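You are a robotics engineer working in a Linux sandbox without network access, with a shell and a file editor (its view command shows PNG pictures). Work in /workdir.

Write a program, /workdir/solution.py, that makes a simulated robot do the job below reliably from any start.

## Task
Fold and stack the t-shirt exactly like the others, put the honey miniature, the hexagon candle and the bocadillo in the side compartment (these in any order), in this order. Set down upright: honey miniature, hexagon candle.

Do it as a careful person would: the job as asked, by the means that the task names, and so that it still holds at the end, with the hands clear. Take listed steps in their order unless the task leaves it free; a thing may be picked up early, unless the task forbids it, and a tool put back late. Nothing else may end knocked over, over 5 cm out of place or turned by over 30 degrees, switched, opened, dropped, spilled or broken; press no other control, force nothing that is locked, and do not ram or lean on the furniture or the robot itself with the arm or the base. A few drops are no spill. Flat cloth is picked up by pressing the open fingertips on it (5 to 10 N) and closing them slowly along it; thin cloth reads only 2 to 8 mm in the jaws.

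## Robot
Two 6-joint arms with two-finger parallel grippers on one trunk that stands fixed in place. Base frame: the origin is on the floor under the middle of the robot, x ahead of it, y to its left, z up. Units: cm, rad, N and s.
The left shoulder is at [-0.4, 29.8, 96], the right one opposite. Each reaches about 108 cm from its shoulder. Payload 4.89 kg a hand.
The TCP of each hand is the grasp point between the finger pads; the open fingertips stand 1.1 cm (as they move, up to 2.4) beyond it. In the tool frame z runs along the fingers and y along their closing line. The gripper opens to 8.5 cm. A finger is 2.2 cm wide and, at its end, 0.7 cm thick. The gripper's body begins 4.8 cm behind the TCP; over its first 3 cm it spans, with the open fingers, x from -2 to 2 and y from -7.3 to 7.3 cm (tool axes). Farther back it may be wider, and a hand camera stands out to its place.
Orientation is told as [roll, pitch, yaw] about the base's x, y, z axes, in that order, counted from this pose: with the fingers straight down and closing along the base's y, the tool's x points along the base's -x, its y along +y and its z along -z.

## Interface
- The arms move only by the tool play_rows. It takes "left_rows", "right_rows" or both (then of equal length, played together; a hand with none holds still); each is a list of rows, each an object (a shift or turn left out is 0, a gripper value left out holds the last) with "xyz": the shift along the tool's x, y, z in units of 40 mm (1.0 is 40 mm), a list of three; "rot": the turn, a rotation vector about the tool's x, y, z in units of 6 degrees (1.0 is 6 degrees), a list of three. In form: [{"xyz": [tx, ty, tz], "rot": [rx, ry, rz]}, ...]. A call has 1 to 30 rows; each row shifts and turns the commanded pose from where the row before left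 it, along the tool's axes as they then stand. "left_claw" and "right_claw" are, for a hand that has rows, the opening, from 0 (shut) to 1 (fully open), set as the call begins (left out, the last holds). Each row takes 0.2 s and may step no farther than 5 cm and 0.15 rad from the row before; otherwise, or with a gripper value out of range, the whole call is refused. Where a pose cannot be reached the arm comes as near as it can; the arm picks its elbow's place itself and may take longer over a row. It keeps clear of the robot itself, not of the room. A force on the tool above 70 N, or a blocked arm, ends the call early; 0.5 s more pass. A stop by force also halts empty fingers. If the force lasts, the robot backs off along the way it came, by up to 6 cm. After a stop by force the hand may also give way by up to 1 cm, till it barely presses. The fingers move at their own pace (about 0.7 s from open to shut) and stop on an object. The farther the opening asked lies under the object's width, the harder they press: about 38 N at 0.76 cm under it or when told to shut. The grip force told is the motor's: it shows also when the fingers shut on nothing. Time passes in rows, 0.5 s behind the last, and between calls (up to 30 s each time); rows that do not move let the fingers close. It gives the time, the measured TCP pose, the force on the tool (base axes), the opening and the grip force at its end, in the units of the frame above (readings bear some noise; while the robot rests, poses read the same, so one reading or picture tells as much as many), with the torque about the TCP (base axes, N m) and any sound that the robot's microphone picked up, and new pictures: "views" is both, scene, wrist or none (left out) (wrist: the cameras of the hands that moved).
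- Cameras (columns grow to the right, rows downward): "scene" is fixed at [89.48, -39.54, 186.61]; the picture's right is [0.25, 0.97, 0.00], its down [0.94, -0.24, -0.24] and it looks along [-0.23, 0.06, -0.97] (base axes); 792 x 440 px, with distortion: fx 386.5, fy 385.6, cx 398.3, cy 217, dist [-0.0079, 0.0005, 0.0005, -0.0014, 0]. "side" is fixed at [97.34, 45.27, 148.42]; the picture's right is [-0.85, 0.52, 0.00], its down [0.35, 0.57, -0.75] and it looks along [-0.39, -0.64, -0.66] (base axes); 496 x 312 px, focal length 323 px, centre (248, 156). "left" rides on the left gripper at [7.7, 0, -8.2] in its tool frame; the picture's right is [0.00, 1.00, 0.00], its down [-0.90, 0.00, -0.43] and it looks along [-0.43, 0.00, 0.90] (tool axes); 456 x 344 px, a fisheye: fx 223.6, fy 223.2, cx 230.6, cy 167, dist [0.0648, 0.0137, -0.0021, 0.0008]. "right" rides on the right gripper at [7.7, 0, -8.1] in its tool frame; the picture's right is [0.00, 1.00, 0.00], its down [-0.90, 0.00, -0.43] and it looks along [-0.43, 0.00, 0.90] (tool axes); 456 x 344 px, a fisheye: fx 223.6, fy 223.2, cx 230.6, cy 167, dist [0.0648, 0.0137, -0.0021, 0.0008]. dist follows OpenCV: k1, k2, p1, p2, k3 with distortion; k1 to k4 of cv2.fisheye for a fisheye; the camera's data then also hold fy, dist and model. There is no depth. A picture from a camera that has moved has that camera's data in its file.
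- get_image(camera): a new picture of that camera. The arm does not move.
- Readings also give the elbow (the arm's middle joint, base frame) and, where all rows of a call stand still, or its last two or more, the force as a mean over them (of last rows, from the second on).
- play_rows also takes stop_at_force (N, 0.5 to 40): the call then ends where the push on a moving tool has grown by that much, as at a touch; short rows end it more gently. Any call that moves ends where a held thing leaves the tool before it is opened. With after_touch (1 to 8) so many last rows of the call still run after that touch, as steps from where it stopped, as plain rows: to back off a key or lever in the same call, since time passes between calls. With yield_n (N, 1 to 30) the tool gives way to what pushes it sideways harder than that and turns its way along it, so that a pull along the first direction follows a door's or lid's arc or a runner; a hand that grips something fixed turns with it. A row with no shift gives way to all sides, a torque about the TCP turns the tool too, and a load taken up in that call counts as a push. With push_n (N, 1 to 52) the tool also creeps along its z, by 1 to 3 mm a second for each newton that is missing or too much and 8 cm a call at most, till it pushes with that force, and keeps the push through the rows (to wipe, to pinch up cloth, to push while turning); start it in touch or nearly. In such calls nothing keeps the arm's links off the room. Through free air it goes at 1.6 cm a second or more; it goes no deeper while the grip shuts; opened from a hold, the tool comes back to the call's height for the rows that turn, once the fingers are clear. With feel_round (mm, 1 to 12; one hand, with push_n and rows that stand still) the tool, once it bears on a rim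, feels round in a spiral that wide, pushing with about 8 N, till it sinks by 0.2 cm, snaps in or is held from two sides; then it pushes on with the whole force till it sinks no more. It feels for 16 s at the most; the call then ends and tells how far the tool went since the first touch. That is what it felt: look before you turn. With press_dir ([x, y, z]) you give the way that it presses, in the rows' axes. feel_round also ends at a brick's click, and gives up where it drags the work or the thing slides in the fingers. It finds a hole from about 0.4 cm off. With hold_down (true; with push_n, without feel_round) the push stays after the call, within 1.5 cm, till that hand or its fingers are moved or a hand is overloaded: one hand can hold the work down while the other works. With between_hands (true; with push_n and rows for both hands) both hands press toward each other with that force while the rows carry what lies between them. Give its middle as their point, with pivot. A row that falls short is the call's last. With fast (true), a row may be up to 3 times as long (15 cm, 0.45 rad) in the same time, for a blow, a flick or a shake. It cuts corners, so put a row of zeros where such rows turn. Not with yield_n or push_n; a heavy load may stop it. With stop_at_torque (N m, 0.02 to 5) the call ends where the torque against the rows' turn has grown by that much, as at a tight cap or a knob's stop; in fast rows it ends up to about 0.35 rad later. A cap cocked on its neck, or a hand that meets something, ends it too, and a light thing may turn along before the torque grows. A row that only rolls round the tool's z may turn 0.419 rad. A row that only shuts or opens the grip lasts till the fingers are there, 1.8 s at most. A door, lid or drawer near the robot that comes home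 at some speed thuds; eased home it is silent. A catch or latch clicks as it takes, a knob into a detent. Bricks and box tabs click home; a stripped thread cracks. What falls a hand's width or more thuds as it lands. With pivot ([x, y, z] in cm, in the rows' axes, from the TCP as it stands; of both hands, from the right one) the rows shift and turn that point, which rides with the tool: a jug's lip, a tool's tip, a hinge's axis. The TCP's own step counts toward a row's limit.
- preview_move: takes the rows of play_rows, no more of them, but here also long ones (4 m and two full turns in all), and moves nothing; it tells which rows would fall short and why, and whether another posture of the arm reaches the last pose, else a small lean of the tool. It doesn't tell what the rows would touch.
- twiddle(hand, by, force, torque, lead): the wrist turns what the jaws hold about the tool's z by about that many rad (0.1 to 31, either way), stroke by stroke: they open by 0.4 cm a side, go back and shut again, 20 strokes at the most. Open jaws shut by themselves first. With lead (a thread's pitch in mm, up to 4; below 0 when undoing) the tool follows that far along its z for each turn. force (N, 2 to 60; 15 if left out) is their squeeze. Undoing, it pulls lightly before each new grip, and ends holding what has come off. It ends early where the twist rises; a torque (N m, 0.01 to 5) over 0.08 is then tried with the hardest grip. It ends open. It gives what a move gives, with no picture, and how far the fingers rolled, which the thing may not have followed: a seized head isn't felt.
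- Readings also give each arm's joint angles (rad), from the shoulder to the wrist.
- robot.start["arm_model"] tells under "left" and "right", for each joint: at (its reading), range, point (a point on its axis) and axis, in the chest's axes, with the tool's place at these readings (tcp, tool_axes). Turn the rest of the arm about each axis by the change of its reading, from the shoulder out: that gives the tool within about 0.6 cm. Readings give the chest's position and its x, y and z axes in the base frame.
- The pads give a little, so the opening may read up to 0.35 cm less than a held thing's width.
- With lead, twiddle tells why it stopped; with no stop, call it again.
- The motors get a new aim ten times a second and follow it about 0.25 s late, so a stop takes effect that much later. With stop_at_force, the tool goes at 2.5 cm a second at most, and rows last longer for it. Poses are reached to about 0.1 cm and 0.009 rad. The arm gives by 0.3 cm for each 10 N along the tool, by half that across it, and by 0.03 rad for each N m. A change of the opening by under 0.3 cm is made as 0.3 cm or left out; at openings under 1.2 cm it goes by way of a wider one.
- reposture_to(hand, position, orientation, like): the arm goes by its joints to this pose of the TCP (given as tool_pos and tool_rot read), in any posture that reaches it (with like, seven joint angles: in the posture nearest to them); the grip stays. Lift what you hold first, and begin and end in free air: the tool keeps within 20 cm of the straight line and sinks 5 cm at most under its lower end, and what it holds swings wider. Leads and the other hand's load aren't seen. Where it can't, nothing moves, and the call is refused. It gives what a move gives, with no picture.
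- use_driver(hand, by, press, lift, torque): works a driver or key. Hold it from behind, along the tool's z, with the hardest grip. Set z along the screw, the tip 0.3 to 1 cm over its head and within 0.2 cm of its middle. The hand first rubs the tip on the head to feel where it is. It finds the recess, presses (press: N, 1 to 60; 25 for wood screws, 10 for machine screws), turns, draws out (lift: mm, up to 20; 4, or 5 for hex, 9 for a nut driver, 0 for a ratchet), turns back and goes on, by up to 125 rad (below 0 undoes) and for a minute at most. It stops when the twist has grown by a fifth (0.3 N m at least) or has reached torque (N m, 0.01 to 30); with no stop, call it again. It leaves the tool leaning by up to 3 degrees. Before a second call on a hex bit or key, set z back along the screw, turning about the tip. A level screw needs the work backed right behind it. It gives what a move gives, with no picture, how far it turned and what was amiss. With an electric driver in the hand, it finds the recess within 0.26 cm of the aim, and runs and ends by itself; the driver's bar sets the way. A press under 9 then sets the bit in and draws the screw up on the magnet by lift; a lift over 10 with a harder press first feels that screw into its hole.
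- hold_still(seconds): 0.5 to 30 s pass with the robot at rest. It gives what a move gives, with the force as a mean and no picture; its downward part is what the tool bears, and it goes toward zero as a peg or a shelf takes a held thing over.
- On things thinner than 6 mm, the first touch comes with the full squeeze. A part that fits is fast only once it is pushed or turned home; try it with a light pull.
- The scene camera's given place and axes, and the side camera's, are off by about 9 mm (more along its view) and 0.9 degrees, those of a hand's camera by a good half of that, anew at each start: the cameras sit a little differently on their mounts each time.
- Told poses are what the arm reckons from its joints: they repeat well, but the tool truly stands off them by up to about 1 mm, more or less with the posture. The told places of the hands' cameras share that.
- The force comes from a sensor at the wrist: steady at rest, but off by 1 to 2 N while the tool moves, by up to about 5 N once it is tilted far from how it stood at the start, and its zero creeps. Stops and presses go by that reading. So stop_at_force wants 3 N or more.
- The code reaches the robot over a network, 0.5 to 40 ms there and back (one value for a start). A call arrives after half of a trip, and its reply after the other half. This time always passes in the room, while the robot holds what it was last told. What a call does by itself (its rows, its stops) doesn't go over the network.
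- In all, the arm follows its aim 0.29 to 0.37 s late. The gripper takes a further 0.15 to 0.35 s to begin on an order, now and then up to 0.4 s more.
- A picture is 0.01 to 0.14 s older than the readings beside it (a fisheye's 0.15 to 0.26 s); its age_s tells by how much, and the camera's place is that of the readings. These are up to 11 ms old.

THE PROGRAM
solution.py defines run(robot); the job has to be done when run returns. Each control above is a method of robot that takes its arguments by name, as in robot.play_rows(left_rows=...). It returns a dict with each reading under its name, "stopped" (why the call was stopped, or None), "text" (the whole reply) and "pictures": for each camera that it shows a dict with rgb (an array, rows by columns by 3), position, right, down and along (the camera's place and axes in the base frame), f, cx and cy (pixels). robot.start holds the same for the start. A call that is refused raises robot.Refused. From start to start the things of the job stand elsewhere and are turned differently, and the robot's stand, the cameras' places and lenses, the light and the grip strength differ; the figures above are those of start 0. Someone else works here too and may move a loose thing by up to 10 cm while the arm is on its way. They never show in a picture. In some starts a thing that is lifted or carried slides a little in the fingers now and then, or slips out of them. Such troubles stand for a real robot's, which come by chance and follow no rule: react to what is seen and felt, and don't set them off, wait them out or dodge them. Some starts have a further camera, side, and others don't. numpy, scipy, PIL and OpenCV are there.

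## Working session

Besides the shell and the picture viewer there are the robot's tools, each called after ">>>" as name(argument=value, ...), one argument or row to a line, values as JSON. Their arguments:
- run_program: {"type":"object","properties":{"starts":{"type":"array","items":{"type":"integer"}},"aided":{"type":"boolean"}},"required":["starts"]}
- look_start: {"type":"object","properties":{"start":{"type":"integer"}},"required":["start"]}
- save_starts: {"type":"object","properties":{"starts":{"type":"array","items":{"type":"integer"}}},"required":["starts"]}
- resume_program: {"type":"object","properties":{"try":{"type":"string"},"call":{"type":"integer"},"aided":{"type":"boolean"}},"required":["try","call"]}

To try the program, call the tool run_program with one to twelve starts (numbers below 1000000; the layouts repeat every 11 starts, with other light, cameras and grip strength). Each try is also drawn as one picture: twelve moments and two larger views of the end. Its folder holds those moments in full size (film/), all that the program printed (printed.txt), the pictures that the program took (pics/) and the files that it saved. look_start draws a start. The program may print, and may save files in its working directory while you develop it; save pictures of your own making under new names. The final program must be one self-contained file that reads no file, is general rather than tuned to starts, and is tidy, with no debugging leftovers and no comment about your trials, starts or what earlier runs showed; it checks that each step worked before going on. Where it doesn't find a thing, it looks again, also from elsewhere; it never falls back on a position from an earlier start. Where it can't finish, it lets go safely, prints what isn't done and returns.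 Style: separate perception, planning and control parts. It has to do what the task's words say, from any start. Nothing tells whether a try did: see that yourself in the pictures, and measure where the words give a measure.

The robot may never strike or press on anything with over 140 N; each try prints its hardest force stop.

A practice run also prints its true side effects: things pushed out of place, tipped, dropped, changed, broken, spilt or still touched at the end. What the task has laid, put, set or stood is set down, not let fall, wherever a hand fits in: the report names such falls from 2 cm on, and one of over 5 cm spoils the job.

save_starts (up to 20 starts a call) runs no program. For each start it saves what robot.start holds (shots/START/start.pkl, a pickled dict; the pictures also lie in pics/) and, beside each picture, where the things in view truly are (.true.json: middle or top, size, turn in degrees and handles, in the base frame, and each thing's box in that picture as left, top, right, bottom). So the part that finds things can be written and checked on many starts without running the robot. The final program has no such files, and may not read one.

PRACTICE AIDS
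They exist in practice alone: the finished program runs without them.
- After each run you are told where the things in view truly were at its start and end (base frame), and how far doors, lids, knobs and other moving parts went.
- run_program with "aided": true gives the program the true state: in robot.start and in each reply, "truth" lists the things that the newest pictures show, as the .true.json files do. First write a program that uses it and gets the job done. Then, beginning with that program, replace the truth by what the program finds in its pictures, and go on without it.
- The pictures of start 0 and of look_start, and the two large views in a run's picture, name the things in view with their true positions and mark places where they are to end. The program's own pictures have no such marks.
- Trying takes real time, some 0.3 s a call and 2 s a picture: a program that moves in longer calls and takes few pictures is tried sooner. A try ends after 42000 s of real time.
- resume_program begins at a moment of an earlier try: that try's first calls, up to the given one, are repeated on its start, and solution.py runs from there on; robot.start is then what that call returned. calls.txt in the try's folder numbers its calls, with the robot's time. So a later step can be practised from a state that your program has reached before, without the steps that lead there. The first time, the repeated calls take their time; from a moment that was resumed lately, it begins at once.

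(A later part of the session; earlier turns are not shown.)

```bash
cd /workdir/dev; cat mot.py; cat site_.py; cat geo.py
```

```text
"""Pose = [x, y, z, yaw, lean_x, lean_y] of the shut fingertips."""
import numpy as np, time, pickle, os
from scipy.spatial.transform import Rotation as Rot
from geo import *
np.set_printoptions(precision=1, suppress=True, linewidth=200)
HANDS = ('left', 'right'); OTHER = {'left': 'right', 'right': 'left'}
BASE = {'left': np.array([6., 42., 96.]), 'right': np.array([6., -42., 96.])}
SIDE = {'left': 1, 'right': -1}
R0 = np.diag([-1., 1., -1.]); UP = np.array([0, 0, 1., 0, 0, 0]); TIP = 2.45
def unit(v):
    v = np.asarray(v, float); return v/np.linalg.norm(v)
def hd(a): return np.array([np.cos(a), np.sin(a)])
def az(v): return np.arctan2(v[1], v[0])
def wrap(a): return (a + np.pi) % (2*np.pi) - np.pi
def pose(xy, z, yaw, tilt=0., toward=None): return np.r_[xy[:2], z, yaw, tilt*hd(yaw if toward is None else toward)]
def axes(P): return Rot.from_rotvec([P[5], -P[4], 0]).as_matrix() @ Rot.from_euler('z', P[3]).as_matrix() @ R0
def tcp(P):
    R = axes(P); return P[:3] - R[:, 2]*TIP, R
def from_tcp(p, rpy, near):
    R = Rot.from_euler('xyz', rpy).as_matrix() @ R0; z = R[:, 2]
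    lean = z[:2]/max(np.hypot(*z[:2]), 1e-9)*np.arccos(np.clip(-z[2], -1, 1))
    Q = Rot.from_rotvec([-lean[1], lean[0], 0]).as_matrix() @ R @ R0
    return np.r_[p + z*TIP, near + wrap(np.arctan2(Q[1, 0], Q[0, 0]) - near), lean]
def retreat(w): return 1.35*(w/8.5)**2.4
def arm(h, P):
    """slack of reach (cm), wrist roll (rad), height of wrist 1"""
    p, R = tcp(P); z = R[:, 2]; c = p - 24.2*z - BASE[h]; rho = max(np.hypot(*c[:2]), 14)
    a = az(c) + SIDE[h]*np.arcsin(13.3/rho); n = np.r_[-np.sin(a), np.cos(a), 0]
    out = unit(np.cross(z, n)); w = c - 10*out + SIDE[h]*13.3*n
    return 81.6 - np.linalg.norm(w), np.arctan2(R[:, 1] @ out, -R[:, 0] @ out), w[2] + 96
def radial(h, xy): return az(np.asarray(xy)[:2] - BASE[h][:2])
def grip_pose(h, xy, z, closing, yaw=None, most=0.62):
    """fingertips level, closing along heading `closing`; least lean that reaches"""
    r = radial(h, xy)
    if yaw is None: yaw = r + wrap(2*(closing + np.pi/2 - r))/2
    sg = np.sign(np.cos(yaw - r))
    for t in np.arange(0, most + .01, most/7):
        P = pose(xy, z, yaw, t*sg)
        if min(arm(h, P)[0], arm(h, P + UP*4)[0]) > 1.0: break
    return P
def reach_pose(h, xy, z, yaw, most=0.62):
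    for t in np.arange(0, most + .01, most/7):
        P = pose(xy, z, yaw, t, radial(h, xy))
        if arm(h, P)[0] > 1.0: break
    return P
def within_reach(h, P, need=0.7):
    """the same fingertip place, with as much more outward lean as reaching it takes"""
    out = np.r_[0, 0, 0, 0, hd(radial(h, P))]; lo, hi = 0., max(0, 1.15 + (P[2] - 96)/100 - P[4:] @ out[4:])
    if arm(h, P)[0] >= need: return P
    for _ in range(9):
        t = (lo + hi)/2
        lo, hi = (lo, t) if arm(h, P + out*t)[0] >= need else (t, hi)
    return P + out*hi

class Bot:
    def __init__(s, robot):
        s.r = robot; s.last = robot.start; s.t0 = time.time(); s.f = open('log.txt', 'a'); s.calls = 0; s.truth = {}; s.npic = 0
        s.cmd = {h: np.zeros(6) for h in HANDS}; s.sync(); s.note_truth(robot.start)
    def note_truth(s, r):
        for t in r.get('truth') or []:
            if t['name'].startswith('folded') and t['centre'][2] < 77: continue
            s.truth[t['name']] = t
    def say(s, *a): print(*a, file=s.f, flush=True)
    def at(s, h): return from_tcp(np.array(s.last[h+'_tool_pos']), s.last[h+'_tool_rot'], s.cmd[h][3])
    def force(s, h): return np.array(s.last[h+'_force'])
    def width(s, h): return s.last[h+'_width']
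    def sync(s, hands=HANDS):
        for h in hands: s.cmd[h] = s.at(h)
    def log(s, tag='', hands=HANDS):
        L = s.last
        s.say(f"#{s.calls} [{L['clock']:.1f}s r{time.time()-s.t0:.0f}] {tag}", *[f"{h[0].upper()}{s.at(h)[:2]} z{s.at(h)[2]:.2f} F{s.force(h)} w{s.width(h)}" for h in hands], L.get('stopped') or '')
    def play(s, **k):
        s.last = s.r.play_rows(**k); s.calls += 1
        short = [l for l in s.last['text'].split('\n') if 'out of reach' in l or 'short' in l or 'would meet' in l]
        if short: s.say('   !!', short[0][:200])
        if s.last['stopped'] and 'stop_at_force' not in k: s.say('   !!', s.last['stopped'])
        if s.last['stopped'] or short or 'push_n' in k: s.sync([h for h in HANDS if h+'_rows' in k])
        return not (s.last['stopped'] or short)
    def plan(s, ways, step, turn, smooth):
        hands = [h for h in HANDS if any(h in w for w in ways)]; W = {h: [s.cmd[h]] for h in hands}; T = [0.]; raw = dict(s.cmd)
        for w in ways:
            to = {h: np.array(w.get(h, raw[h]), float) for h in hands}
            m = 1 + int(max(np.linalg.norm((to[h] - raw[h])*[1, 1, 1, 10, 10, 10]) for h in hands)/3)
            for u in np.arange(1, m + 1)/m:
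                n = w.get('n', 1e-6)/m
                for h in hands:
                    a = W[h][-1]; b = within_reach(h, raw[h] + (to[h] - raw[h])*u); W[h].append(b)
                    n = max(n, (np.linalg.norm(b[:3] - a[:3]) + TIP*np.linalg.norm(b[4:] - a[4:]))/step, (abs(b[3] - a[3]) + np.linalg.norm(b[4:] - a[4:]))/turn)
                T.append(T[-1] + n)
            raw.update(to)
        N = int(np.ceil(T[-1])); t = np.arange(N + 1)*T[-1]/N; out = {}
        for h in hands:
            X = np.stack([np.interp(t, T, np.array(W[h])[:, i]) for i in range(6)], 1)
            if smooth > 1:
                k = np.ones(int(np.ceil(smooth))); k[[0, -1]] -= (len(k) - smooth)/2; k /= k.sum(); m = len(k) - 1
                X = np.vstack([X[:1]]*m + [X] + [X[-1:]]*m); X = np.stack([np.convolve(X[:, i], k, 'valid') for i in range(6)], 1)
            out[h] = X[1:]
        return out
    def go(s, *ways, step=4.8, turn=0.14, smooth=1, **k):
        if step > 5 or turn > 0.15: k['fast'] = True
        paths = s.plan(ways, step, turn, smooth); n = len(next(iter(paths.values())))
        for i in range(0, n, 30):
            rows = {}
            for h, X in paths.items():
                p, R = tcp(s.cmd[h]); out = []
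                for P in X[i:i+30]:
                    q, Q = tcp(P)
                    out.append({'xyz': list(R.T @ (q - p)/4), 'rot': list(Rot.from_matrix(R.T @ Q).as_rotvec()/np.radians(6))}); p, R = q, Q
                s.cmd[h] = P; rows[h+'_rows'] = out
            if not s.play(**rows, **k): return False
        return True
    def move(s, h, *poses, claw=None, **k):
        if claw is not None: k[h+'_claw'] = claw/8.5
        return s.go(*[{h: P} for P in poses], **k)
    def claw(s, h, w, n=1): return s.play(**{h+'_rows': [{}]*n, h+'_claw': w/8.5})
    def pic(s, c, tag=None, **extra):
        r = s.r.get_image(camera=c); p = r['pictures'][c]; s.calls += 1; s.note_truth(r)
        if tag:
            pickle.dump({'pic': p, 'truth': r.get('truth'), 'state': {k: v for k, v in r.items() if k not in ('pictures', 'text')}, **extra}, open(f'{s.npic:02d}{tag}_{c}.pkl', 'wb')); s.npic += 1
        return Cam(p)
    def shirt(s):
        t = s.truth['yellow t-shirt']; return np.vstack([t['own_corners'], t['neck']])
from mot import *
def outside(poly, p):
    """signed distance of points to a convex polygon, >0 outside"""
    e = np.roll(poly, -1, 0) - poly; L = np.linalg.norm(e, axis=1); t = e/L[:, None]; n = np.c_[t[:, 1], -t[:, 0]]
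    n *= np.sign(((poly - poly.mean(0))*n).sum(1))[:, None]
    d = p @ n.T - (poly*n).sum(1); s = p @ t.T - (poly*t).sum(1); far = np.hypot(d, s - np.clip(s, 0, L)).min(-1)
    return np.where(d.max(-1) > 0, far, -far)
class Frame:
    """x toward the right of someone at the hem, y from hem to collar"""
    def __init__(s, o, a): s.o = np.array(o[:2], float); s.a = a; s.M = np.array([hd(a - np.pi/2), hd(a)])
    def __call__(s, p): return s.o + np.asarray(p, float) @ s.M
    def local(s, p): return (np.asarray(p)[..., :2] - s.o) @ s.M.T
def both(pts): return [(sg*x, y) for x, y in pts for sg in (1, -1)]
def search(d, bare, cloth, reach, headings, pivot, over=(), soft=2.0, bias=None):
    from scipy.ndimage import map_coordinates
    G = np.stack(np.meshgrid(np.arange(0, 160, 1.), np.arange(-130, 130, 1.), indexing='ij'), -1)
    field = {k: outside(d[k], G) for k in ('table', 'hamper', 'board')}
    X, Y, A = np.meshgrid(np.arange(25, 105, 1.5), np.arange(-80, 60, 1.5), np.radians(headings), indexing='ij')
    c = np.stack([X, Y], -1).reshape(-1, 2); A = A.ravel(); keep = (outside(d['table'], c) < 0) & (outside(d['hamper'], c) > 0); c, A = c[keep], A[keep]
    ey = np.c_[np.cos(A), np.sin(A)]; ex = np.c_[ey[:, 1], -ey[:, 0]]
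    W = lambda p: c + (p[0] - pivot[0])*ex + (p[1] - pivot[1])*ey
    at = lambda k, p: map_coordinates(field[k], (W(p) + [0, 130]).T, order=1, mode='nearest')
    m = [np.minimum(-at('table', p) - 1, at('hamper', p) - 1.5) for p in bare] + [at('board', p) - 3 for p in list(bare) + list(cloth)] + [4 - at('table', p) for p in cloth]
    m += [at('board', p) for p in over] + [r - np.linalg.norm(W(p) - BASE[h][:2], axis=1) for h, p, r in reach]
    m = np.array(m); cost = np.exp(-np.clip(m, -30, 30)/soft).sum(0); i = cost.argmin()
    return Frame(W((0, 0))[i], A[i]), m[:, i].min(), int(m[:, i].argmin())
def collar_site(d, headings=np.arange(120, 281, 5)):
    R = [(h, (SIDE[h]*x, y), r) for h in HANDS for x, y, r in [(22, 16, 106), (22, 42, 105), (22, 33, 103.5), (13.5, 39, 101)]]
    return search(d, both([(15, 40), (6, 44), (0, 45), (14, 36), (7, 37)]), both([(24, 32), (21, 25), (16, 15), (8, 15), (16, 22), (8, 25), (20, 38)]), R, headings, (0, 40), both([(23, 42)]))
def half_site(d, sg):
    R = [(h, (SIDE[h]*x, y), r) for h in HANDS for x, y, r in [(13.5, 40, 103), (13.5, 21, 105)]] + [('left', (sg*9.5, 23), 101), ('right', (sg*9.5, 41), 101)]
    return search(d, [(sg*x, y) for x in (6, 13) for y in (20, 28, 36, 44)], both([(24, 32), (21, 24), (16, 21), (16, 44), (8, 44), (8, 21), (0, 44), (20, 38)]), R, np.arange(170, 281, 5), (sg*9.5, 32))
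if __name__ == '__main__':
    import cv2; from mont import *
    ims = []
    for L, d in pickle.load(open('layouts.pkl', 'rb')).items():
        f = lambda p: (np.array(p)[..., :2] - d['o']) @ d['A'].T; g = lambda p: np.round(np.stack([(f(p)[..., 0] + 12)*3.2, (90 - f(p)[..., 1])*3.2], -1)).astype(int)
        im = np.full((310, 440, 3), 255, np.uint8); cv2.polylines(im, [g(d['table'])], True, (0, 0, 0), 2)
        for k in ('hamper', 'board'): cv2.fillPoly(im, [g(d[k])], (60, 100, 160))
        for h, c in (('left', (0, 160, 0)), ('right', (200, 0, 0))): cv2.circle(im, tuple(g(BASE[h])), int(103*3.2), c, 1)
        txt = f'{L}:'
        for (F, m, i), y0, col in ((collar_site(d), 15, (0, 0, 255)), (half_site(d, 1), 21.5, (0, 200, 200)), (half_site(d, -1), 21.5, (255, 0, 255))):
            half = np.array([[15.5, y0], [16, 25], [21, 25], [24.5, 32], [15, 40], [6, 44], [0, 42]]); cv2.polylines(im, [g(F(np.vstack([half, half[::-1]*[-1, 1]])))], True, col, 2)
            txt += f' {m:.1f}/{np.degrees(F.a):.0f}/c{i}'
        ims.append(label(im, txt))
    cv2.imwrite('../v/a.png', grid(ims, 4))
import numpy as np, cv2
from scipy.spatial.transform import Rotation as Rot

class Cam:
    def __init__(s, p):
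        s.rgb = p.get('rgb'); s.pos = np.array(p['position'], float)
        s.R = np.array([p['right'], p['down'], p['along']], float)
        s.fx = p['f']; s.fy = p.get('fy', p['f']); s.cx = p['cx']; s.cy = p['cy']
        s.model = p.get('model', 'pin'); s.dist = np.array(p.get('dist', [0]*5), float)
    def project(s, P):
        P = np.asarray(P, float)
        q = (P - s.pos) @ s.R.T
        if s.model == 'fisheye':
            r = np.hypot(q[..., 0], q[..., 1]) + 1e-9
            t = np.arctan2(r, q[..., 2]); k = s.dist; t2 = t*t
            td = t*(1 + t2*(k[0] + t2*(k[1] + t2*(k[2] + t2*k[3]))))
            x, y = q[..., 0]/r*td, q[..., 1]/r*td
        else:
            z = np.maximum(q[..., 2], 1e-3)
            x, y = q[..., 0]/z, q[..., 1]/z
            k1, k2, p1, p2, k3 = s.dist; r2 = np.minimum(x*x + y*y, 4)
            g = 1 + r2*(k1 + r2*(k2 + r2*k3))
            x, y = x*g + 2*p1*x*y + p2*(r2 + 2*x*x), y*g + p1*(r2 + 2*y*y) + 2*p2*x*y
        return np.stack([s.fx*x + s.cx, s.fy*y + s.cy], -1)
    def rays(s, uv):
        uv = np.asarray(uv, float)
        x = (uv[..., 0] - s.cx)/s.fx; y = (uv[..., 1] - s.cy)/s.fy
        if s.model == 'fisheye':
            td = np.hypot(x, y) + 1e-9; t = td.copy(); k = s.dist
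            for _ in range(8):
                t2 = t*t
                t = t - (t*(1 + t2*(k[0] + t2*(k[1] + t2*(k[2] + t2*k[3])))) - td)/(1 + t2*(3*k[0] + t2*(5*k[1] + t2*(7*k[2] + 9*t2*k[3]))))
            d = np.stack([x/td*np.sin(t), y/td*np.sin(t), np.cos(t)], -1)
        else:
            k1, k2, p1, p2, k3 = s.dist; a, b = x.copy(), y.copy()
            for _ in range(5):
                r2 = a*a + b*b; g = 1 + r2*(k1 + r2*(k2 + r2*k3))
                a, b = (x - 2*p1*a*b - p2*(r2 + 2*a*a))/g, (y - p1*(r2 + 2*b*b) - 2*p2*a*b)/g
            d = np.stack([a, b, np.ones_like(a)], -1); d /= np.linalg.norm(d, axis=-1, keepdims=True)
        return d @ s.R
    def on_plane(s, uv, z):
        d = s.rays(uv)
        return s.pos + d*((z - s.pos[2])/d[..., 2])[..., None]

def ortho(cam, x0, x1, y0, y1, z, res):
    """robot at the bottom, +x up, +y left"""
    xs = np.arange(x1, x0, -res); ys = np.arange(y1, y0, -res)
    X, Y = np.meshgrid(xs, ys, indexing='ij')
    uv = cam.project(np.stack([X, Y, np.full_like(X, z)], -1)).astype(np.float32)
    return cv2.remap(cam.rgb, uv[..., 0], uv[..., 1], cv2.INTER_CUBIC)
```

```bash
cd /workdir/dev; cat exp.py; cat fake.py; cat t9.py; cat sheet.py
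```

```text
from mot import *
from site_ import *
FAST = dict(step=11, turn=0.35, smooth=2); EASY = dict(step=7, turn=0.25, smooth=5.5)
class X(Bot):
    TZ = 74.5; F = None
    def touch(s, h, P, z0, z1, w=0):
        P = P.copy(); P[2] = z0; s.move(h, P + UP*5, P, claw=w, **FAST); P[2] = z1
        s.move(h, P, step=0.3, stop_at_force=3.5); s.log(f'touch w{w}', [h]); return s.at(h)[2]
    def low(s, P, w): 
        t = np.hypot(*P[4:]); return 1.1*np.sin(t) - retreat(w)*np.cos(t)
    def pinch(s, h, xy, closing, w=5., z=None, shift=None, yaw=None, high=8):
        z = s.TZ - 0.1 if z is None else z
        P = grip_pose(h, xy, z, closing, yaw); P[2] += s.low(P, w); P[:2] += hd(P[3])*0 
        s.move(h, P + UP*high, P + UP*1.5, claw=w, **FAST); s.move(h, P); s.log('  pressed', [h])
        if shift is None: s.claw(h, 0)
        else: s.move(h, P + np.r_[shift, 0, 0, 0, 0], step=np.linalg.norm(shift)/3 + 1e-3, claw=0); s.log('  shifted', [h]); s.claw(h, 0) if s.width(h) > 1.2 else 0
        s.log('  shut', [h]); return s.cmd[h].copy()
    def release(s, h, w=4., away=(0, 0)):
        s.log('  there', [h]); s.claw(h, w); s.move(h, s.cmd[h] + np.r_[away, 3, 0, 0, 0], s.cmd[h] + np.r_[away, 10, 0, 0, 0], step=4.8)
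    def hand_for(s, *pts):
        if np.max([np.linalg.norm(p[:2] - BASE['right'][:2]) for p in pts]) < 92 and s.L != 2: return 'right'
        return min(HANDS, key=lambda h: max(np.linalg.norm(p[:2] - BASE[h][:2]) for p in pts))
    def park(s, h): return pose(BASE[h][:2] + 52*hd(0.1*SIDE[h] - (0.35 if h == 'right' and s.L != 2 else 0)), 112, 0)
    def use(s, h):
        o = OTHER[h]
        if np.linalg.norm(s.cmd[o][:3] - s.park(o)[:3]) > 3: s.move(o, s.cmd[o] + UP*max(0, 100 - s.cmd[o][2]), s.park(o), **FAST)
    def view(s, tag, c=None, h=None):
        c = s.F((0, 22)) if c is None else c; h = h or s.hand_for(c); s.use(h); a = radial(h, c)
        r = min(np.linalg.norm(c - BASE[h][:2]) - 8, 74)
        s.move(h, pose(BASE[h][:2] + r*hd(a), 112, a), claw=8.5, **FAST); s.pic(h, tag, frame=(s.F.o, s.F.a))
        k = s.shirt(); s.say('  ==', tag, *np.c_[s.F.local(k), k[:, 2] - s.TZ], 'top', round(s.truth['yellow t-shirt']['top_z'] - s.TZ, 1)); return k
    def carry(s, h, A, xy, z, height, lean=None, step=4.0, past=0.):
        """arc from pose A to the point xy"""
        B = reach_pose(h, xy, z, A[3]); 
        if lean is not None:
            for f in (1, .6, .3, 0):
                C = B.copy(); C[4:] += lean*f
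                if np.hypot(*C[4:]) < 0.65 and min(arm(h, C)[0], arm(h, C + UP*3)[0]) > 1: B = C; break
        ways = []
        for t in np.linspace(0, np.pi, 9)[1:]:
            u = (1 - np.cos(t))/2*0.6 + 0.4*t/np.pi; P = A + (B - A)*u + UP*height*np.sin(t)
            if arm(h, P)[0] < 0.7: P = reach_pose(h, P[:2], P[2], P[3], 0.9)
            ways.append(P)
        return s.move(h, *ways, step=step)

def unflop(b, how, dz, zb):
    k = b.view('u_' + how); F = b.F; n = F.local(k[4]); h = b.hand_for(F(n), F((n[0], 42))); b.use(h); b.say('unflop', how, dz)
    if how in ('W', 'Wf'):
        y0 = n[1] + (-3 if how == 'W' else 2.5); A = grip_pose(h, F((n[0], y0)), zb, F.a - np.pi/2); B = reach_pose(h, F((n[0], 44)), zb, A[3]); A[4:] = B[4:]
        if how == 'W':
            A[2] = zb + dz + b.low(A, 0); b.move(h, A + UP*8, A + UP*1.5, claw=0, **FAST); b.move(h, A)
        else: A[2] = b.touch(h, A, zb + 2.2, zb - 0.5) + dz
        B[2] = A[2]; b.move(h, (A + B)/2, step=2); b.log('  mid', [h]); b.move(h, B, step=2); b.log('  end', [h]); b.move(h, B + UP*8)
        return
    xy, cl, w = {'Py': ((n[0], n[1] + 1.3), F.a, 5), 'Px': ((n[0], n[1] + 2), F.a - np.pi/2, 4), 'Ps': ((n[0] + 8, n[1] + 2.5), F.a - np.pi/2, 4), 'Pn': ((n[0], n[1] + 5), F.a, 5)}[how]
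    A = b.pinch(h, F(xy), cl, w, zb + dz)
    if b.width(h) < 0.03: b.move(h, A + UP*8); return
    b.move(h, A + UP*5); b.pic(h, 'lifted'); k = b.shirt(); b.say('   lifted', *np.c_[F.local(k), k[:, 2] - b.TZ])
    b.carry(h, b.cmd[h].copy(), F((xy[0], 41.5 if how != 'Pn' else 37)), b.TZ + 2, 3); b.release(h)

def hem_lay(b):
    k = b.view('hem'); F = b.F; i = np.argsort(F.local(k[:2])[:, 0]); way = {}
    for h, j, sg in (('left', i[0], 1), ('right', i[1], -1)):
        P = grip_pose(h, k[j, :2] + np.array([sg*1.5, 2.]) @ F.M, b.TZ - 0.1, F.a + sg*0.3); P[2] += b.low(P, 4); way[h] = P
    b.go({h: P + UP*15 for h, P in way.items()}, {h: P + UP*1.5 for h, P in way.items()}, left_claw=4/8.5, right_claw=4/8.5, **FAST); b.go(way)
    b.play(left_rows=[{}], right_rows=[{}], left_claw=0, right_claw=0); b.log('hem pinched')
    two = lambda y, z, t: {h: pose(F((-SIDE[h]*14, y)), b.TZ + z, way[h][3], t, -0.2*SIDE[h]) for h in HANDS}
    b.go(two(8, 18, 0.3), two(30, 40, 0.9), two(36, 47, 1.0), **EASY)
    b.go(two(34, 38, 0.9), two(14, 14, 0.4), two(2, 3, 0), two(0.5, 2, 0), smooth=2); b.log('hem laid')
    b.play(left_rows=[{}], right_rows=[{}], left_claw=0.5, right_claw=0.5); b.go({h: b.cmd[h] + UP*12 for h in HANDS})

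def fold_point(b, edge, xf, sg, v, height, tag):
    """edge: local point on the cloth's side edge"""
    F = b.F; w = v['w']; xo = edge[0] - sg*v['on']; xi = xo - sg*w; xr = 2*sg*xf - xi + sg*1.0
    shift = -sg*F.M[0]*w/2 if v['shift'] else None
    h = b.hand_for(F(edge), F((xr, edge[1]))); b.use(h); b.say('fold', tag, h, np.array(edge), round(xr, 1))
    A = b.pinch(h, F(((xo + xi)/2, edge[1])), F.a - np.pi/2, w, shift=shift)
    b.carry(h, A, F((xr, edge[1])), b.TZ + v['zr'], height, lean=-sg*F.M[0]*v['lean'], step=3); b.release(h, 3.5, -sg*F.M[0]*1.5)

V = [  # layout-independent variants
 dict(un=[('W', .1), ('Px', .1)], w=4, on=.7, shift=0, order='sh', xf=7.8, yp=1.5, zr=2, lean=0, carry='end', aR=.75),
 dict(un=[('Py', .1), ('W', .3)], w=3, on=.7, shift=0, order='sh', xf=9.3, yp=2, zr=2, lean=.5, carry='side', aR=.75),
 dict(un=[('Wf', 0), ('Py', .3)], w=4, on=-.8, shift=1, order='sh', xf=7.8, yp=6, zr=2, lean=.5, carry='end', aR=.75),
 dict(un=[('Px', .3), ('Wf', .1)], w=3, on=.7, shift=1, order='hs', xf=7.8, yp=1.5, zr=1.5, lean=0, carry='side', aR=.2),
 dict(un=[('Ps', .2), ('Pn', .2)], w=2.5, on=.5, shift=0, order='sh', xf=8.5, yp=4, zr=1.5, lean=.5, carry='end', aR=1.4),
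 dict(un=[('Py', -.15), ('Px', -.15)], w=5, on=-1.5, shift=0, order='sh', xf=7.8, yp=1.5, zr=2.5, lean=0, carry='side', aR=-.2),
 dict(un=[('Py', .2), ('W', .2), ('Wf', 0)], w=4, on=.7, shift=1, order='sh', xf=7.8, yp=3, zr=2, lean=.5, carry='end', aR=.75),
 dict(un=[('W', 0), ('Wf', .1), ('Py', 0)], w=3, on=.7, shift=0, order='sh', xf=7.5, yp=1.5, zr=2, lean=.5, carry='end', aR=.75),
 dict(un=[('Wf', .15), ('Px', .2), ('W', .4)], w=3, on=-.5, shift=0, order='hs', xf=7.8, yp=4, zr=2, lean=.5, carry='side', aR=1.3),
 dict(un=[('Px', 0), ('Ps', .4), ('W', .2)], w=4, on=.7, shift=0, order='sh', xf=9.3, yp=10, zr=2, lean=0, carry='end', aR=.2),
 dict(un=[('Pn', .3), ('Py', .5), ('Wf', -.1)], w=3.5, on=.7, shift=1, order='sh', xf=7.8, yp=1.5, zr=1.5, lean=0, carry='side', aR=.75),
 dict(un=[('W', .5), ('Ps', 0), ('Py', .2)], w=3, on=.7, shift=0, order='sh', xf=8.5, yp=1.5, zr=3, lean=.5, carry='end', aR=.75)]
STARTS = [2, 13, 24, 35, 46, 57, 3, 4, 5, 6, 14, 15]

def run(robot, s):
    b = X(robot); v = V[STARTS.index(s)]; b.L = s % 11; v['carry'] = 'side' if s in (3, 5, 14) else 'end'; b.say(v); k = b.shirt()
    d = pickle.load(open('/workdir/dev/layouts.pkl', 'rb'))[b.L]; F = b.F = plan_site(d)[0]
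    hp = d['hamper'].mean(0); ph = 'left' if b.L == 2 else 'right'
    b.view('pile', hp, ph); pile = b.truth['folded yellow t-shirt']; b.say(pile)
    b.use('right')
    P = grip_pose('right', F((8, 14)) if b.L != 2 else np.array([88., 18.]), 76, 1.57); b.TZ = b.touch('right', P, 75.6, 73.5); b.touch('right', P, 75.2, 73, 5); b.move('right', P + UP*18, **FAST)
    # take by a sleeve
    aR = v['aR']; S = pose([72, 0], 146.5, aR, 1.05, .75) if b.L == 2 else pose([76, -27], 140, aR - .45, 1.05, .3); aL = radial('left', S)*1.1
    S = pose(S[:2], S[2], S[3], 1.05, radial('right', S))
    b.move('left', pose(S[:2] - 38*hd(aL), 108, aL, 1.05), **FAST)
    for i in range(2):
        cen = np.array(b.truth['yellow t-shirt']['centre'][:2])
        A = b.pinch('right', k[3, :2] + unit(cen - k[3, :2])*(0.3 + i), radial('right', k[3]) + np.pi/2, high=16)
        if b.width('right') > 0.05: break
    b.move('right', A + UP*20, S, **EASY); b.log('hung'); b.pic('left', 'h1'); k = b.shirt(); b.say('  hang', *k)
    G = pose(k[2, :2] + hd(aL)*1.6, k[2, 2] + 0.6, aL, 1.05); z = axes(G)[:, 2]
    b.move('left', G - np.r_[z*9, 0, 0, 0], G, claw=8.5, step=8, turn=.3, smooth=2); b.claw('left', 0); b.log('air grasp')
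    def two(half, y, z, t):
        out = {}
        for h in HANDS:
            xy = F((-SIDE[h]*half, y)); a = radial(h, xy); out[h] = pose(xy, b.TZ + z, a - SIDE[h]*0.4, t, a)
        return out
    half = 19.5; b.go(two(half, 4, 42, .9), **EASY); b.log('level'); f0 = b.force('right') - b.force('left')
    while half < 28:
        half += 1; b.go(two(half, 4, 42, .9)); f = (f0 - b.force('right') + b.force('left'))[:2] @ F.M[0]/2; b.say('   stretch', half*2, round(f, 2))
        if f > 1.3: break
    b.pic('scene', 's'); b.say('  stretched', *np.c_[F.local(b.shirt()), b.shirt()[:, 2] - b.TZ]); half -= 0.5
    b.go(two(half, -2, 31, .8), two(half, -1, 26, .7), two(half, 19, 8, .62), two(half, 27, 3.5, .6), two(half, 30, 2.5, .6), smooth=2); b.log('laid')
    b.play(left_rows=[{}], right_rows=[{}], left_claw=0.5, right_claw=0.5)
    b.go({h: b.cmd[h] + np.r_[-axes(b.cmd[h])[:, 2]*5, 0, 0, 0] + UP*9 for h in HANDS}, step=8)
    k = b.view('laid')
    def open_(k): return np.linalg.norm(k[4, :2] - k[:2, :2].mean(0)) > 37
    h = b.hand_for(F((0, 9))); zb = b.touch(h, grip_pose(h, F((0, 9)), 76, F.a - np.pi/2), b.TZ + 1.5, b.TZ - .5); b.move(h, b.cmd[h] + UP*8)
    for how, dz in v['un']:
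        unflop(b, how, dz, zb); k = b.view('after_' + how)
        if open_(k): break
    if not open_(k) and b.L == 2: hem_lay(b); k = b.view('hemlaid')
    def reframe(k):
        o = k[:2, :2].mean(0); m = (k[2, :2] + k[3, :2] + k[4, :2])/3; b.F = Frame(o, az(m - o)); return b.F
    F = reframe(k)
    for sg in (1, -1):
        for part in v['order']:
            q = F.local(k)
            if part == 's': fold_point(b, q[2:4][np.argmax(q[2:4, 0]*sg)] + [-sg*1.5, -2.8], 9.3, sg, v, 8, 'sleeve')
            else: fold_point(b, q[:2][np.argmax(q[:2, 0]*sg)] + [0, v['yp']], v['xf'], sg, v, 4, 'hem')
            k = b.view(part + str(sg))
    # halve
    y0 = F.local(k[:2])[:, 1].mean(); yn = F.local(k[4])[1]; yf = (y0 + yn)/2 + 0.5; w = 4.5; yi = y0 + w - 0.3; yr = 2*yf - yi - 2
    h = b.hand_for(F((0, 0)), F((0, yr))); b.use(h); b.say('halve', h)
    A = b.pinch(h, F((0, yi - w/2)), F.a, w, b.TZ + 0.1); b.carry(h, A, F((0, yr)), b.TZ + 3.5, 12, lean=F.M[1]*v['lean'], step=3); b.release(h, 4, F.M[1]*1.5)
    k = b.view('half')
    # carry
    T = Frame(pile['centre'], np.radians(pile['yaw']) + np.pi/2)
    if (d['board'].mean(0) - T.o) @ T.M[1] < 0: T = Frame(T.o, T.a + np.pi)
    h = ph; b.use(h); b.say('carry', v['carry']); top = 79.3 + b.TZ - 74.5
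    if v['carry'] == 'end':
        A = b.pinch(h, F((0, yf + 1.2)), F.a, 6.5, b.TZ + 0.25); L = 20; dyaw = wrap(T.a + np.pi - F.a); e = -T.M[1]; c0 = T((0, 11.5)); L1 = 20.5
    else:
        sg = -1
        A = b.pinch(h, F((sg*8, yf + 10)), F.a - np.pi/2, 6.5, b.TZ + 0.25); L = 17; dyaw = wrap(T.a - F.a); e = T.M[0]; c0 = T((-9.5, 0)); L1 = 16.5
        if abs(arm(h, A + np.r_[0, 0, 0, dyaw, 0, 0])[1]) > abs(arm(h, A + np.r_[0, 0, 0, dyaw - 2*np.pi*np.sign(dyaw), 0, 0])[1]): dyaw -= 2*np.pi*np.sign(dyaw)
    lift = F.M[1] if v['carry'] == 'end' else F.M[0]
    b.move(h, A + UP*8 + np.r_[lift*2, 0, 0, 0, 0], A + UP*(L + 12) + np.r_[lift*10, 0, 0, 0, 0], smooth=2)
    b.move(h, reach_pose(h, c0, top + L + 6, A[3] + dyaw), **EASY); b.log('  over pile', [h]); b.pic('scene', 'over')
    if 'side' in robot.start['pictures']: b.pic('side', 'over')
    ways = [reach_pose(h, c0 + e*(L1*np.sin(t)*.75 + L1*.25*t/1.57 - 1*np.cos(t)), top + 2 + (L - 3)*(np.cos(t)*.6 + .4*(1 - t/1.57)), A[3] + dyaw) for t in np.linspace(0, np.pi/2, 7)]
    b.move(h, *ways, step=2.5); b.release(h, 5, e*1.5); b.F = Frame(T((0, -22)), T.a); b.view('done', T.o, h); b.say(b.truth['folded yellow t-shirt']['centre'], b.truth['yellow t-shirt'])
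    if 'side' in robot.start['pictures']: b.use(OTHER[h]); b.pic('side', 'done')
    b.log('end')
"""kinematic stand-in robot to catch errors before a slow run"""
import pickle, json, sys, os, numpy as np
from mot import *
class Refused(Exception): pass
class Fake:
    Refused = Refused
    def __init__(s, n):
        s.start = pickle.load(open(f'/workdir/shots/{n}/start.pkl', 'rb')); s.st = dict(s.start)
        s.start['truth'] = s.truth = [t for c in ('scene', 'side') for t in json.load(open(f'/workdir/shots/{n}/pics/000_{c}.true.json'))['things']]
        s.P = {h: (np.array(s.st[h+'_tool_pos']), Rot.from_euler('xyz', s.st[h+'_tool_rot']).as_matrix() @ R0) for h in HANDS}
    def reply(s):
        for h in HANDS: s.st[h+'_tool_pos'] = s.P[h][0]; s.st[h+'_tool_rot'] = Rot.from_matrix(s.P[h][1] @ R0).as_euler('xyz')
        return dict(s.st, truth=s.truth)
    def play_rows(s, **k):
        s.st['text'] = ''; s.st['stopped'] = None; m = 3 if k.get('fast') else 1
        for h in HANDS:
            if h+'_claw' in k: s.st[h+'_width'] = max(0.2, k[h+'_claw']*8.5); assert 0 <= k[h+'_claw'] <= 1
            rows = k.get(h+'_rows', []); assert len(rows) <= 30
            for r in rows:
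                p, R = s.P[h]; d = np.array(r.get('xyz', [0, 0, 0]))*4; w = np.array(r.get('rot', [0, 0, 0]))*np.radians(6)
                assert np.linalg.norm(d) <= 5*m and np.linalg.norm(w) <= .15*m, (d, w)
                s.P[h] = p + R @ d, R @ Rot.from_rotvec(w).as_matrix()
                P = from_tcp(s.P[h][0], Rot.from_matrix(s.P[h][1] @ R0).as_euler('xyz'), 0); a = arm(h, P)
                if a[0] < 0 or abs(a[1]) > 3 or a[2] < 83: print('   REACH', h, P, np.round(a, 1).tolist())
                if 'stop_at_force' in k and P[2] <= 74.5: s.st['stopped'] = 'force'; break
        s.st['clock'] += 0.5 + 0.2*max(len(k.get(h+'_rows', [])) for h in HANDS)
        return s.reply()
    def get_image(s, camera): return s.reply()
import os, sys, exp, fake, numpy as np
os.makedirs('/tmp/f', exist_ok=True); os.chdir('/tmp/f'); open('log.txt','w')
def shirt(b):
    if not any('hung' in l for l in open('log.txt').readlines()[-400:] if True) or not hasattr(b,'hung'): return np.vstack([b.truth['yellow t-shirt']['own_corners'], b.truth['yellow t-shirt']['neck']])
    if b.hung==1: return np.array([b.cmd['right'][:3]-[0,0,47]]*5)
    return np.c_[b.F0([[15.5,0],[-15.5,0],[-24,31],[24,31],[0,22 if b.hung<3 else 42]]),[74.7]*5]
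exp.X.shirt=shirt; L=exp.X.log
def log(b,tag='',hands=exp.HANDS):
    if tag=='hung': b.hung=1; b.F0=b.F
    if tag=='level': b.hung=2
    if tag=='hem laid' or (b.L!=2 and b.calls>70): b.hung=3
    L(b,tag,hands)
exp.X.log=log
for s in exp.STARTS:
    r=fake.Fake(s if s<20 else s%11); r.truth.append(dict(name='folded yellow t-shirt',centre=[96.3,52.6,78.2],yaw=86)) if s%11==2 else 0
    print(s); exp.run(r,s); print('  t',round(r.st['clock']))
#!/usr/bin/env python3
"""sheet.py run out px/cm tags(regex) starts... : ortho views in the shirt frame, one row a start"""
import sys, glob, re
from mot import *; from mont import *; from site_ import Frame
def plan_view(d, res, box=(-30, 30, -8, 52), z=75.2):
    F = Frame(*d['frame']); C = Cam(d['pic']); xs = np.arange(box[0], box[1], 1/res); ys = np.arange(box[3], box[2], -1/res)
    P = F(np.stack(np.meshgrid(xs, ys), -1)); uv = C.project(np.concatenate([P, np.full(P.shape[:2] + (1,), z)], -1)).astype(np.float32)
    return np.ascontiguousarray(cv2.remap(C.rgb, uv[..., 0], uv[..., 1], cv2.INTER_CUBIC)[..., ::-1])
if __name__ == '__main__':
    run, out, res, tags = sys.argv[1], sys.argv[2], float(sys.argv[3]), sys.argv[4]; rows = []
    box = eval(os.environ.get('BOX', '(-30,30,-8,52)'))
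    for s in sys.argv[5:]:
        ims = []
        for f in sorted(glob.glob(f'/workdir/runs/{run}_start{s}/[0-9]*.pkl')):
            t = os.path.basename(f)[2:].rsplit('_', 1)[0]; d = pickle.load(open(f, 'rb'))
            if re.fullmatch(tags, t) and 'frame' in d: ims.append(label(plan_view(d, res, box, 80.5 if t == 'done' else 75.2), f'{s} {t}'))
        if ims: rows.append(grid(ims, 99))
    cv2.imwrite(f'/workdir/v/{out}.png', grid(rows, int(os.environ.get('COLS', 1))))
```

```bash
cd /workdir/runs; for s in 2 13 24 35 46 57 3 4 5 6 14 15; do echo == $s; grep -E "hang|shut|air grasp|stretched" 008_start$s/log.txt | head -5; done; ls 008_start3; ls; cat ../dev/mont.py
```

```text
== 2
#6 [12.8s r36] touch w0 R[88.  18.1] z75.10 F[0.4 0.2 2.8] w0.0 stopped in row 5 (right hand): the force on the tool changed by as much as was asked; the commanded pose now lies on the row's line, as far along as the tool got
#8 [15.1s r40] touch w5 R[88.1 17.9] z74.85 F[0.7 0.2 3.1] w5.0 stopped in row 4 (right hand): the force on the tool changed by as much as was asked; the commanded pose now lies on the row's line, as far along as the tool got
#13 [23.0s r209]   shut R[ 79.7 -14.2] z75.10 F[1.1 0.8 9.4] w0.24 
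  hang [ 75.4   5.5 112.1] [72.1  2.5 96.8] [70.2 -4.2 98.8] [ 72.4   0.3 146.5] [ 77.8  -6.7 122.2]
#17 [34.8s r570] air grasp L[71.6 -5.2] z99.45 F[ 0.5 -2.7 -1.1] w0.56 R[72. -0.] z146.48 F[0.9 1.1 1.9] w0.24 
== 13
#6 [10.2s r30] touch w0 R[88. 18.] z75.05 F[ 0.1 -1.4  1.8] w0.0 stopped in row 4 (right hand): the force on the tool changed by as much as was asked; the commanded pose now lies on the row's line, as far along as the tool got
#8 [12.7s r36] touch w5 R[88. 18.] z74.82 F[-0.4 -0.3  1.7] w5.05 stopped in row 4 (right hand): the force on the tool changed by as much as was asked; the commanded pose now lies on the row's line, as far along as the tool got
#13 [20.9s r186]   shut R[ 79.6 -14.2] z74.98 F[0.4 1.3 8.4] w0.2 
  hang [ 68.6  -4.4 113.8] [78.4 -0.4 97.7] [71.5 -2.1 99.1] [ 71.9  -0.1 146.2] [ 72.6  -3.1 120.9]
#17 [32.8s r559] air grasp L[72.9 -2.9] z99.52 F[-1.7  0.6  1.5] w0.4 R[71.8  0.2] z146.47 F[-1.3 -1.2 -0.1] w0.2 
== 24
#6 [12.2s r30] touch w0 R[88. 18.] z75.12 F[ 2.3 -0.4  1.5] w0.0 stopped in row 4 (right hand): the force on the tool changed by as much as was asked; the commanded pose now lies on the row's line, as far along as the tool got
#8 [15.3s r38] touch w5 R[88. 18.] z74.87 F[ 2.8 -0.3  1.8] w5.04 stopped in row 4 (right hand): the force on the tool changed by as much as was asked; the commanded pose now lies on the row's line, as far along as the tool got
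#13 [24.1s r191]   shut R[ 79.6 -14.3] z74.99 F[-0.4  1.1  6.7] w0.24 
  hang [ 79.6  -4.3 113.9] [77.2 -1.6 98.3] [66.6  0.2 99.4] [ 72.    0.2 146.1] [ 74.9  -6.8 122.2]
#17 [33.3s r465] air grasp L[68.  -0.7] z99.76 F[-1.2 -1.3  1.7] w0.29 R[71.9  0.2] z146.47 F[ 3.2 -0.2  1.7] w0.24 
== 35
#6 [12.6s r32] touch w0 R[88.1 17.9] z75.09 F[-0.9  1.3  0.7] w0.0 stopped in row 4 (right hand): the force on the tool changed by as much as was asked; the commanded pose now lies on the row's line, as far along as the tool got
#8 [16.5s r40] touch w5 R[87.9 18.1] z74.83 F[-1.5  2.   1. ] w5.04 stopped in row 4 (right hand): the force on the tool changed by as much as was asked; the commanded pose now lies on the row's line, as far along as the tool got
#13 [24.2s r180]   shut R[ 79.7 -14.3] z75.02 F[-1.4  0.2  9.2] w0.23 
  hang [ 68.8   2.4 112.6] [74.8 -6.3 97.2] [70.8  1.8 98.6] [ 71.8   0.  146. ] [ 71.   -1.7 120.8]
#17 [35.9s r518] air grasp L[72.2  0.9] z99.17 F[ 0.9  0.7 -1.8] w0.36 R[71.8 -0.1] z146.42 F[-2.9  2.7 -3.3] w0.23 
== 46
#6 [11.3s r30] touch w0 R[88. 18.] z75.05 F[1.5 0.7 2.3] w0.0 stopped in row 4 (right hand): the force on the tool changed by as much as was asked; the commanded pose now lies on the row's line, as far along as the tool got
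#8 [14.5s r37] touch w5 R[88.  17.9] z74.81 F[1.6 0.1 2.1] w5.04 stopped in row 4 (right hand): the force on the tool changed by as much as was asked; the commanded pose now lies on the row's line, as far along as the tool got
#13 [22.2s r195]   shut R[ 79.7 -14.2] z74.97 F[0.  1.6 9.2] w0.2 
  hang [ 67.8  -5.4 113.6] [76.7 -1.6 97.6] [69.1 -2.8 99.1] [ 72.6  -0.5 146.4] [ 70.7  -3.6 120.5]
#17 [31.7s r473] air grasp L[70.5 -3.7] z99.67 F[ 1.2  3.5 -4.5] w0.29 R[72.2 -0.1] z146.46 F[-0.7  0.1  1.4] w0.15 
== 57
#6 [11.3s r32] touch w0 R[88.  17.9] z75.10 F[-1.3 -0.2  3.4] w0.0 stopped in row 4 (right hand): the force on the tool changed by as much as was asked; the commanded pose now lies on the row's line, as far along as the tool got
#8 [14.1s r39] touch w5 R[88. 18.] z74.89 F[-1.4 -0.4  3.6] w5.02 stopped in row 3 (right hand): the force on the tool changed by as much as was asked; the commanded pose now lies on the row's line, as far along as the tool got
#13 [21.5s r191]   shut R[ 79.6 -14.3] z74.88 F[0.1 1.2 4.1] w0.2 
  hang [ 67.9  -1.5 112.7] [71.  -3.2 97.6] [80.3  0.3 99.4] [ 72.1   0.2 146.3] [ 70.4   6.  121.5]
#17 [34.2s r647] air grasp L[81.6 -0.6] z100.03 F[ 0.5 -0.2 -1.4] w0.26 R[71.9  0.1] z146.50 F[-2.5  0.9  2.9] w0.2 
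== 3
#5 [10.7s r31] touch w0 R[ 81.9 -48.1] z74.50 F[-0.1 -0.1  1.2] w0.0 stopped in row 6 (right hand): the force on the tool changed by as much as was asked; the commanded pose now lies on the row's line, as far along as the tool got
#7 [14.9s r41] touch w5 R[ 82.  -48.3] z74.20 F[-0.5 -0.1  1.1] w5.0 stopped in row 6 (right hand): the force on the tool changed by as much as was asked; the commanded pose now lies on the row's line, as far along as the tool got
#12 [22.9s r157]   shut R[ 90.2 -74.9] z74.73 F[ 0.6  2.6 14.1] w0.28 
  hang [ 75.1 -31.  106.5] [ 80.7 -26.5  91.4] [ 73.8 -25.9  93.1] [ 76.  -27.4 140.7] [ 73.  -30.  115.2]
#16 [32.5s r456] air grasp L[ 74.8 -27.1] z93.71 F[ 0.4  1.3 -1. ] w0.24 R[ 76.4 -27.3] z140.11 F[ 1.1 -0.1 -2.8] w0.24 
== 4
#5 [11.2s r30] touch w0 R[ 78.9 -63.6] z74.39 F[-0.2  0.   1.6] w0.0 stopped in row 6 (right hand): the force on the tool changed by as much as was asked; the commanded pose now lies on the row's line, as far along as the tool got
#7 [13.9s r37] touch w5 R[ 78.9 -63.7] z74.10 F[-0.2  0.2  1.6] w5.02 stopped in row 6 (right hand): the force on the tool changed by as much as was asked; the commanded pose now lies on the row's line, as far along as the tool got
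#12 [26.7s r343]   shut R[ 97.1 -89.3] z75.07 F[0.3 0.3 5.2] w0.42 
  hang [ 76.9 -28.  105.5] [ 79.9 -25.5  90.6] [ 68.7 -30.3  93.4] [ 76.2 -26.9 139.8] [ 77.9 -26.1 116.2]
#16 [36.5s r637] air grasp L[ 69.6 -31.5] z93.90 F[ 0.4 -4.   6.1] w0.23 R[ 76.  -26.8] z139.79 F[-0.8 -2.7 -4. ] w0.34 
== 5
#5 [9.7s r26] touch w0 R[ 81.1 -57.8] z74.42 F[0.  0.2 1.1] w0.0 stopped in row 6 (right hand): the force on the tool changed by as much as was asked; the commanded pose now lies on the row's line, as far along as the tool got
#7 [12.5s r33] touch w5 R[ 81.2 -57.9] z74.14 F[-0.3  0.   0.7] w5.02 stopped in row 6 (right hand): the force on the tool changed by as much as was asked; the commanded pose now lies on the row's line, as far along as the tool got
#12 [24.4s r377]   shut R[ 99.2 -75.9] z75.01 F[1.  1.  9.3] w0.27 
  hang [ 71.  -25.9 110.3] [ 69.8 -29.5 105.2] [ 76.7 -32.3 113.1] [ 75.8 -27.  140.2] [ 76.2 -32.8 130.4]
#16 [36.7s r911] air grasp L[ 77.7 -33.6] z113.70 F[ 1.8 -1.9  1.9] w0.72 R[ 75.9 -27.1] z140.01 F[ 2.4  0.1 -2.7] w0.27 
== 6
#5 [10.4s r29] touch w0 R[ 83.9 -48.1] z74.43 F[-0.4  0.2  0.8] w0.0 stopped in row 6 (right hand): the force on the tool changed by as much as was asked; the commanded pose now lies on the row's line, as far along as the tool got
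#7 [14.1s r37] touch w5 R[ 84.  -48.3] z74.13 F[-0.3  0.3  1.3] w4.96 stopped in row 6 (right hand): the force on the tool changed by as much as was asked; the commanded pose now lies on the row's line, as far along as the tool got
#12 [22.3s r190]   shut R[101.5 -66.7] z74.92 F[0.5 1.9 8.5] w0.24 
  hang [ 76.  -26.7 106.7] [ 76.6 -29.3  91.7] [ 76.  -17.7  93.9] [ 76.1 -26.8 139.9] [ 71.5 -23.3 115. ]
#16 [30.6s r441] air grasp L[ 77.1 -18.8] z94.54 F[-0.9  2.8  0.3] w0.0 R[ 76.  -26.8] z139.94 F[ 1.2 -0.6  0.2] w0.24 
== 14
#5 [10.1s r29] touch w0 R[ 81.9 -48.1] z74.49 F[-0.1 -0.3  1.3] w0.0 stopped in row 6 (right hand): the force on the tool changed by as much as was asked; the commanded pose now lies on the row's line, as far along as the tool got
#7 [14.2s r39] touch w5 R[ 82.1 -48.2] z74.23 F[-0.4 -0.2  0.9] w5.03 stopped in row 5 (right hand): the force on the tool changed by as much as was asked; the commanded pose now lies on the row's line, as far along as the tool got
#12 [22.1s r165]   shut R[ 90.2 -74.9] z74.75 F[-0.3  3.2 12.8] w0.27 
  hang [ 78.1 -29.1 106.2] [ 81.  -25.8  91.1] [ 70.1 -26.1  93. ] [ 75.6 -27.2 140.2] [ 75.  -31.9 115.1]
#16 [31.0s r428] air grasp L[ 71.1 -27.2] z93.56 F[ 0.3  1.1 -0.5] w0.27 R[ 76.2 -27.1] z139.97 F[-0.3 -0.1  0.1] w0.27 
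== 15
#5 [9.2s r26] touch w0 R[ 78.9 -63.6] z74.34 F[-0.5  1.2  1.6] w0.0 stopped in row 6 (right hand): the force on the tool changed by as much as was asked; the commanded pose now lies on the row's line, as far along as the tool got
#7 [12.1s r34] touch w5 R[ 78.9 -63.7] z74.05 F[-0.7  0.6  1. ] w4.96 stopped in row 6 (right hand): the force on the tool changed by as much as was asked; the commanded pose now lies on the row's line, as far along as the tool got
#12 [24.8s r320]   shut R[ 97.2 -89.4] z75.06 F[-0.7  2.   7.2] w0.45 
  hang [ 75.1 -30.2 105.5] [ 77.1 -22.3  90. ] [ 73.5 -26.1  92.9] [ 76.3 -27.  139.6] [ 78.3 -28.4 115.4]
#16 [35.3s r660] air grasp L[ 74.6 -27.3] z93.47 F[-1.4 -2.3  1.7] w0.25 R[ 76.1 -26.9] z139.86 F[-0.5  2.6 -1.1] w0.28 
00pile_right.pkl
01h1_left.pkl
02s_scene.pkl
03laid_right.pkl
04u_Py_right.pkl
05lifted_right.pkl
06after_Py_right.pkl
07u_W_right.pkl
08after_W_right.pkl
09u_Wf_right.pkl
10after_Wf_right.pkl
11s1_right.pkl
12h1_right.pkl
13s-1_right.pkl
14h-1_right.pkl
15half_right.pkl
16over_scene.pkl
17over_side.pkl
18done_right.pkl
19done_side.pkl
calls.txt
film
film.png
log.txt
pics
printed.txt
solution.py
002_start1
003_start0
004_start0
004_start2
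004_start4
004_start9
005_start101
005_start112
005_start123
005_start13
005_start2
005_start24
005_start35
005_start46
005_start57
005_start68
005_start79
005_start90
006_start57
007_start68
008_start13
008_start14
008_start15
008_start2
008_start24
008_start3
008_start35
008_start4
008_start46
008_start5
008_start57
008_start6
#!/usr/bin/env python3
"""mont.py out cols height files... (pkl or png)"""
import sys, pickle, cv2, numpy as np, os
def load(f):
    if f.endswith('.pkl'): return np.ascontiguousarray(pickle.load(open(f,'rb'))['pic']['rgb'][...,::-1])
    return cv2.imread(f)
def grid(ims, cols, H=None):
    if H: ims=[cv2.resize(i,(int(i.shape[1]*H/i.shape[0]),H),interpolation=cv2.INTER_CUBIC if H>i.shape[0] else cv2.INTER_AREA) for i in ims]
    h=max(i.shape[0] for i in ims)
    ims=[np.pad(i,((0,h-i.shape[0]),(0,2),(0,0))) for i in ims]
    rows=[np.hstack(ims[i:i+cols]) for i in range(0,len(ims),cols)]
    w=max(r.shape[1] for r in rows)
    return np.vstack([np.pad(r,((0,2),(0,w-r.shape[1]),(0,0))) for r in rows])
def label(im,t):
    cv2.putText(im,t,(4,14),0,0.5,(0,0,0),3); cv2.putText(im,t,(4,14),0,0.5,(255,255,255),1); return im
if __name__=='__main__':
    out,cols,H=sys.argv[1],int(sys.argv[2]),int(sys.argv[3]); ims=[]
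    for f in sys.argv[4:]:
        i=load(f); i=cv2.resize(i,(int(i.shape[1]*H/i.shape[0]),H),interpolation=cv2.INTER_CUBIC if H>i.shape[0] else cv2.INTER_AREA)
        ims.append(label(i,f.split('start')[-1].rsplit('.',1)[0]))
    cv2.imwrite(out,grid(ims,cols))
```

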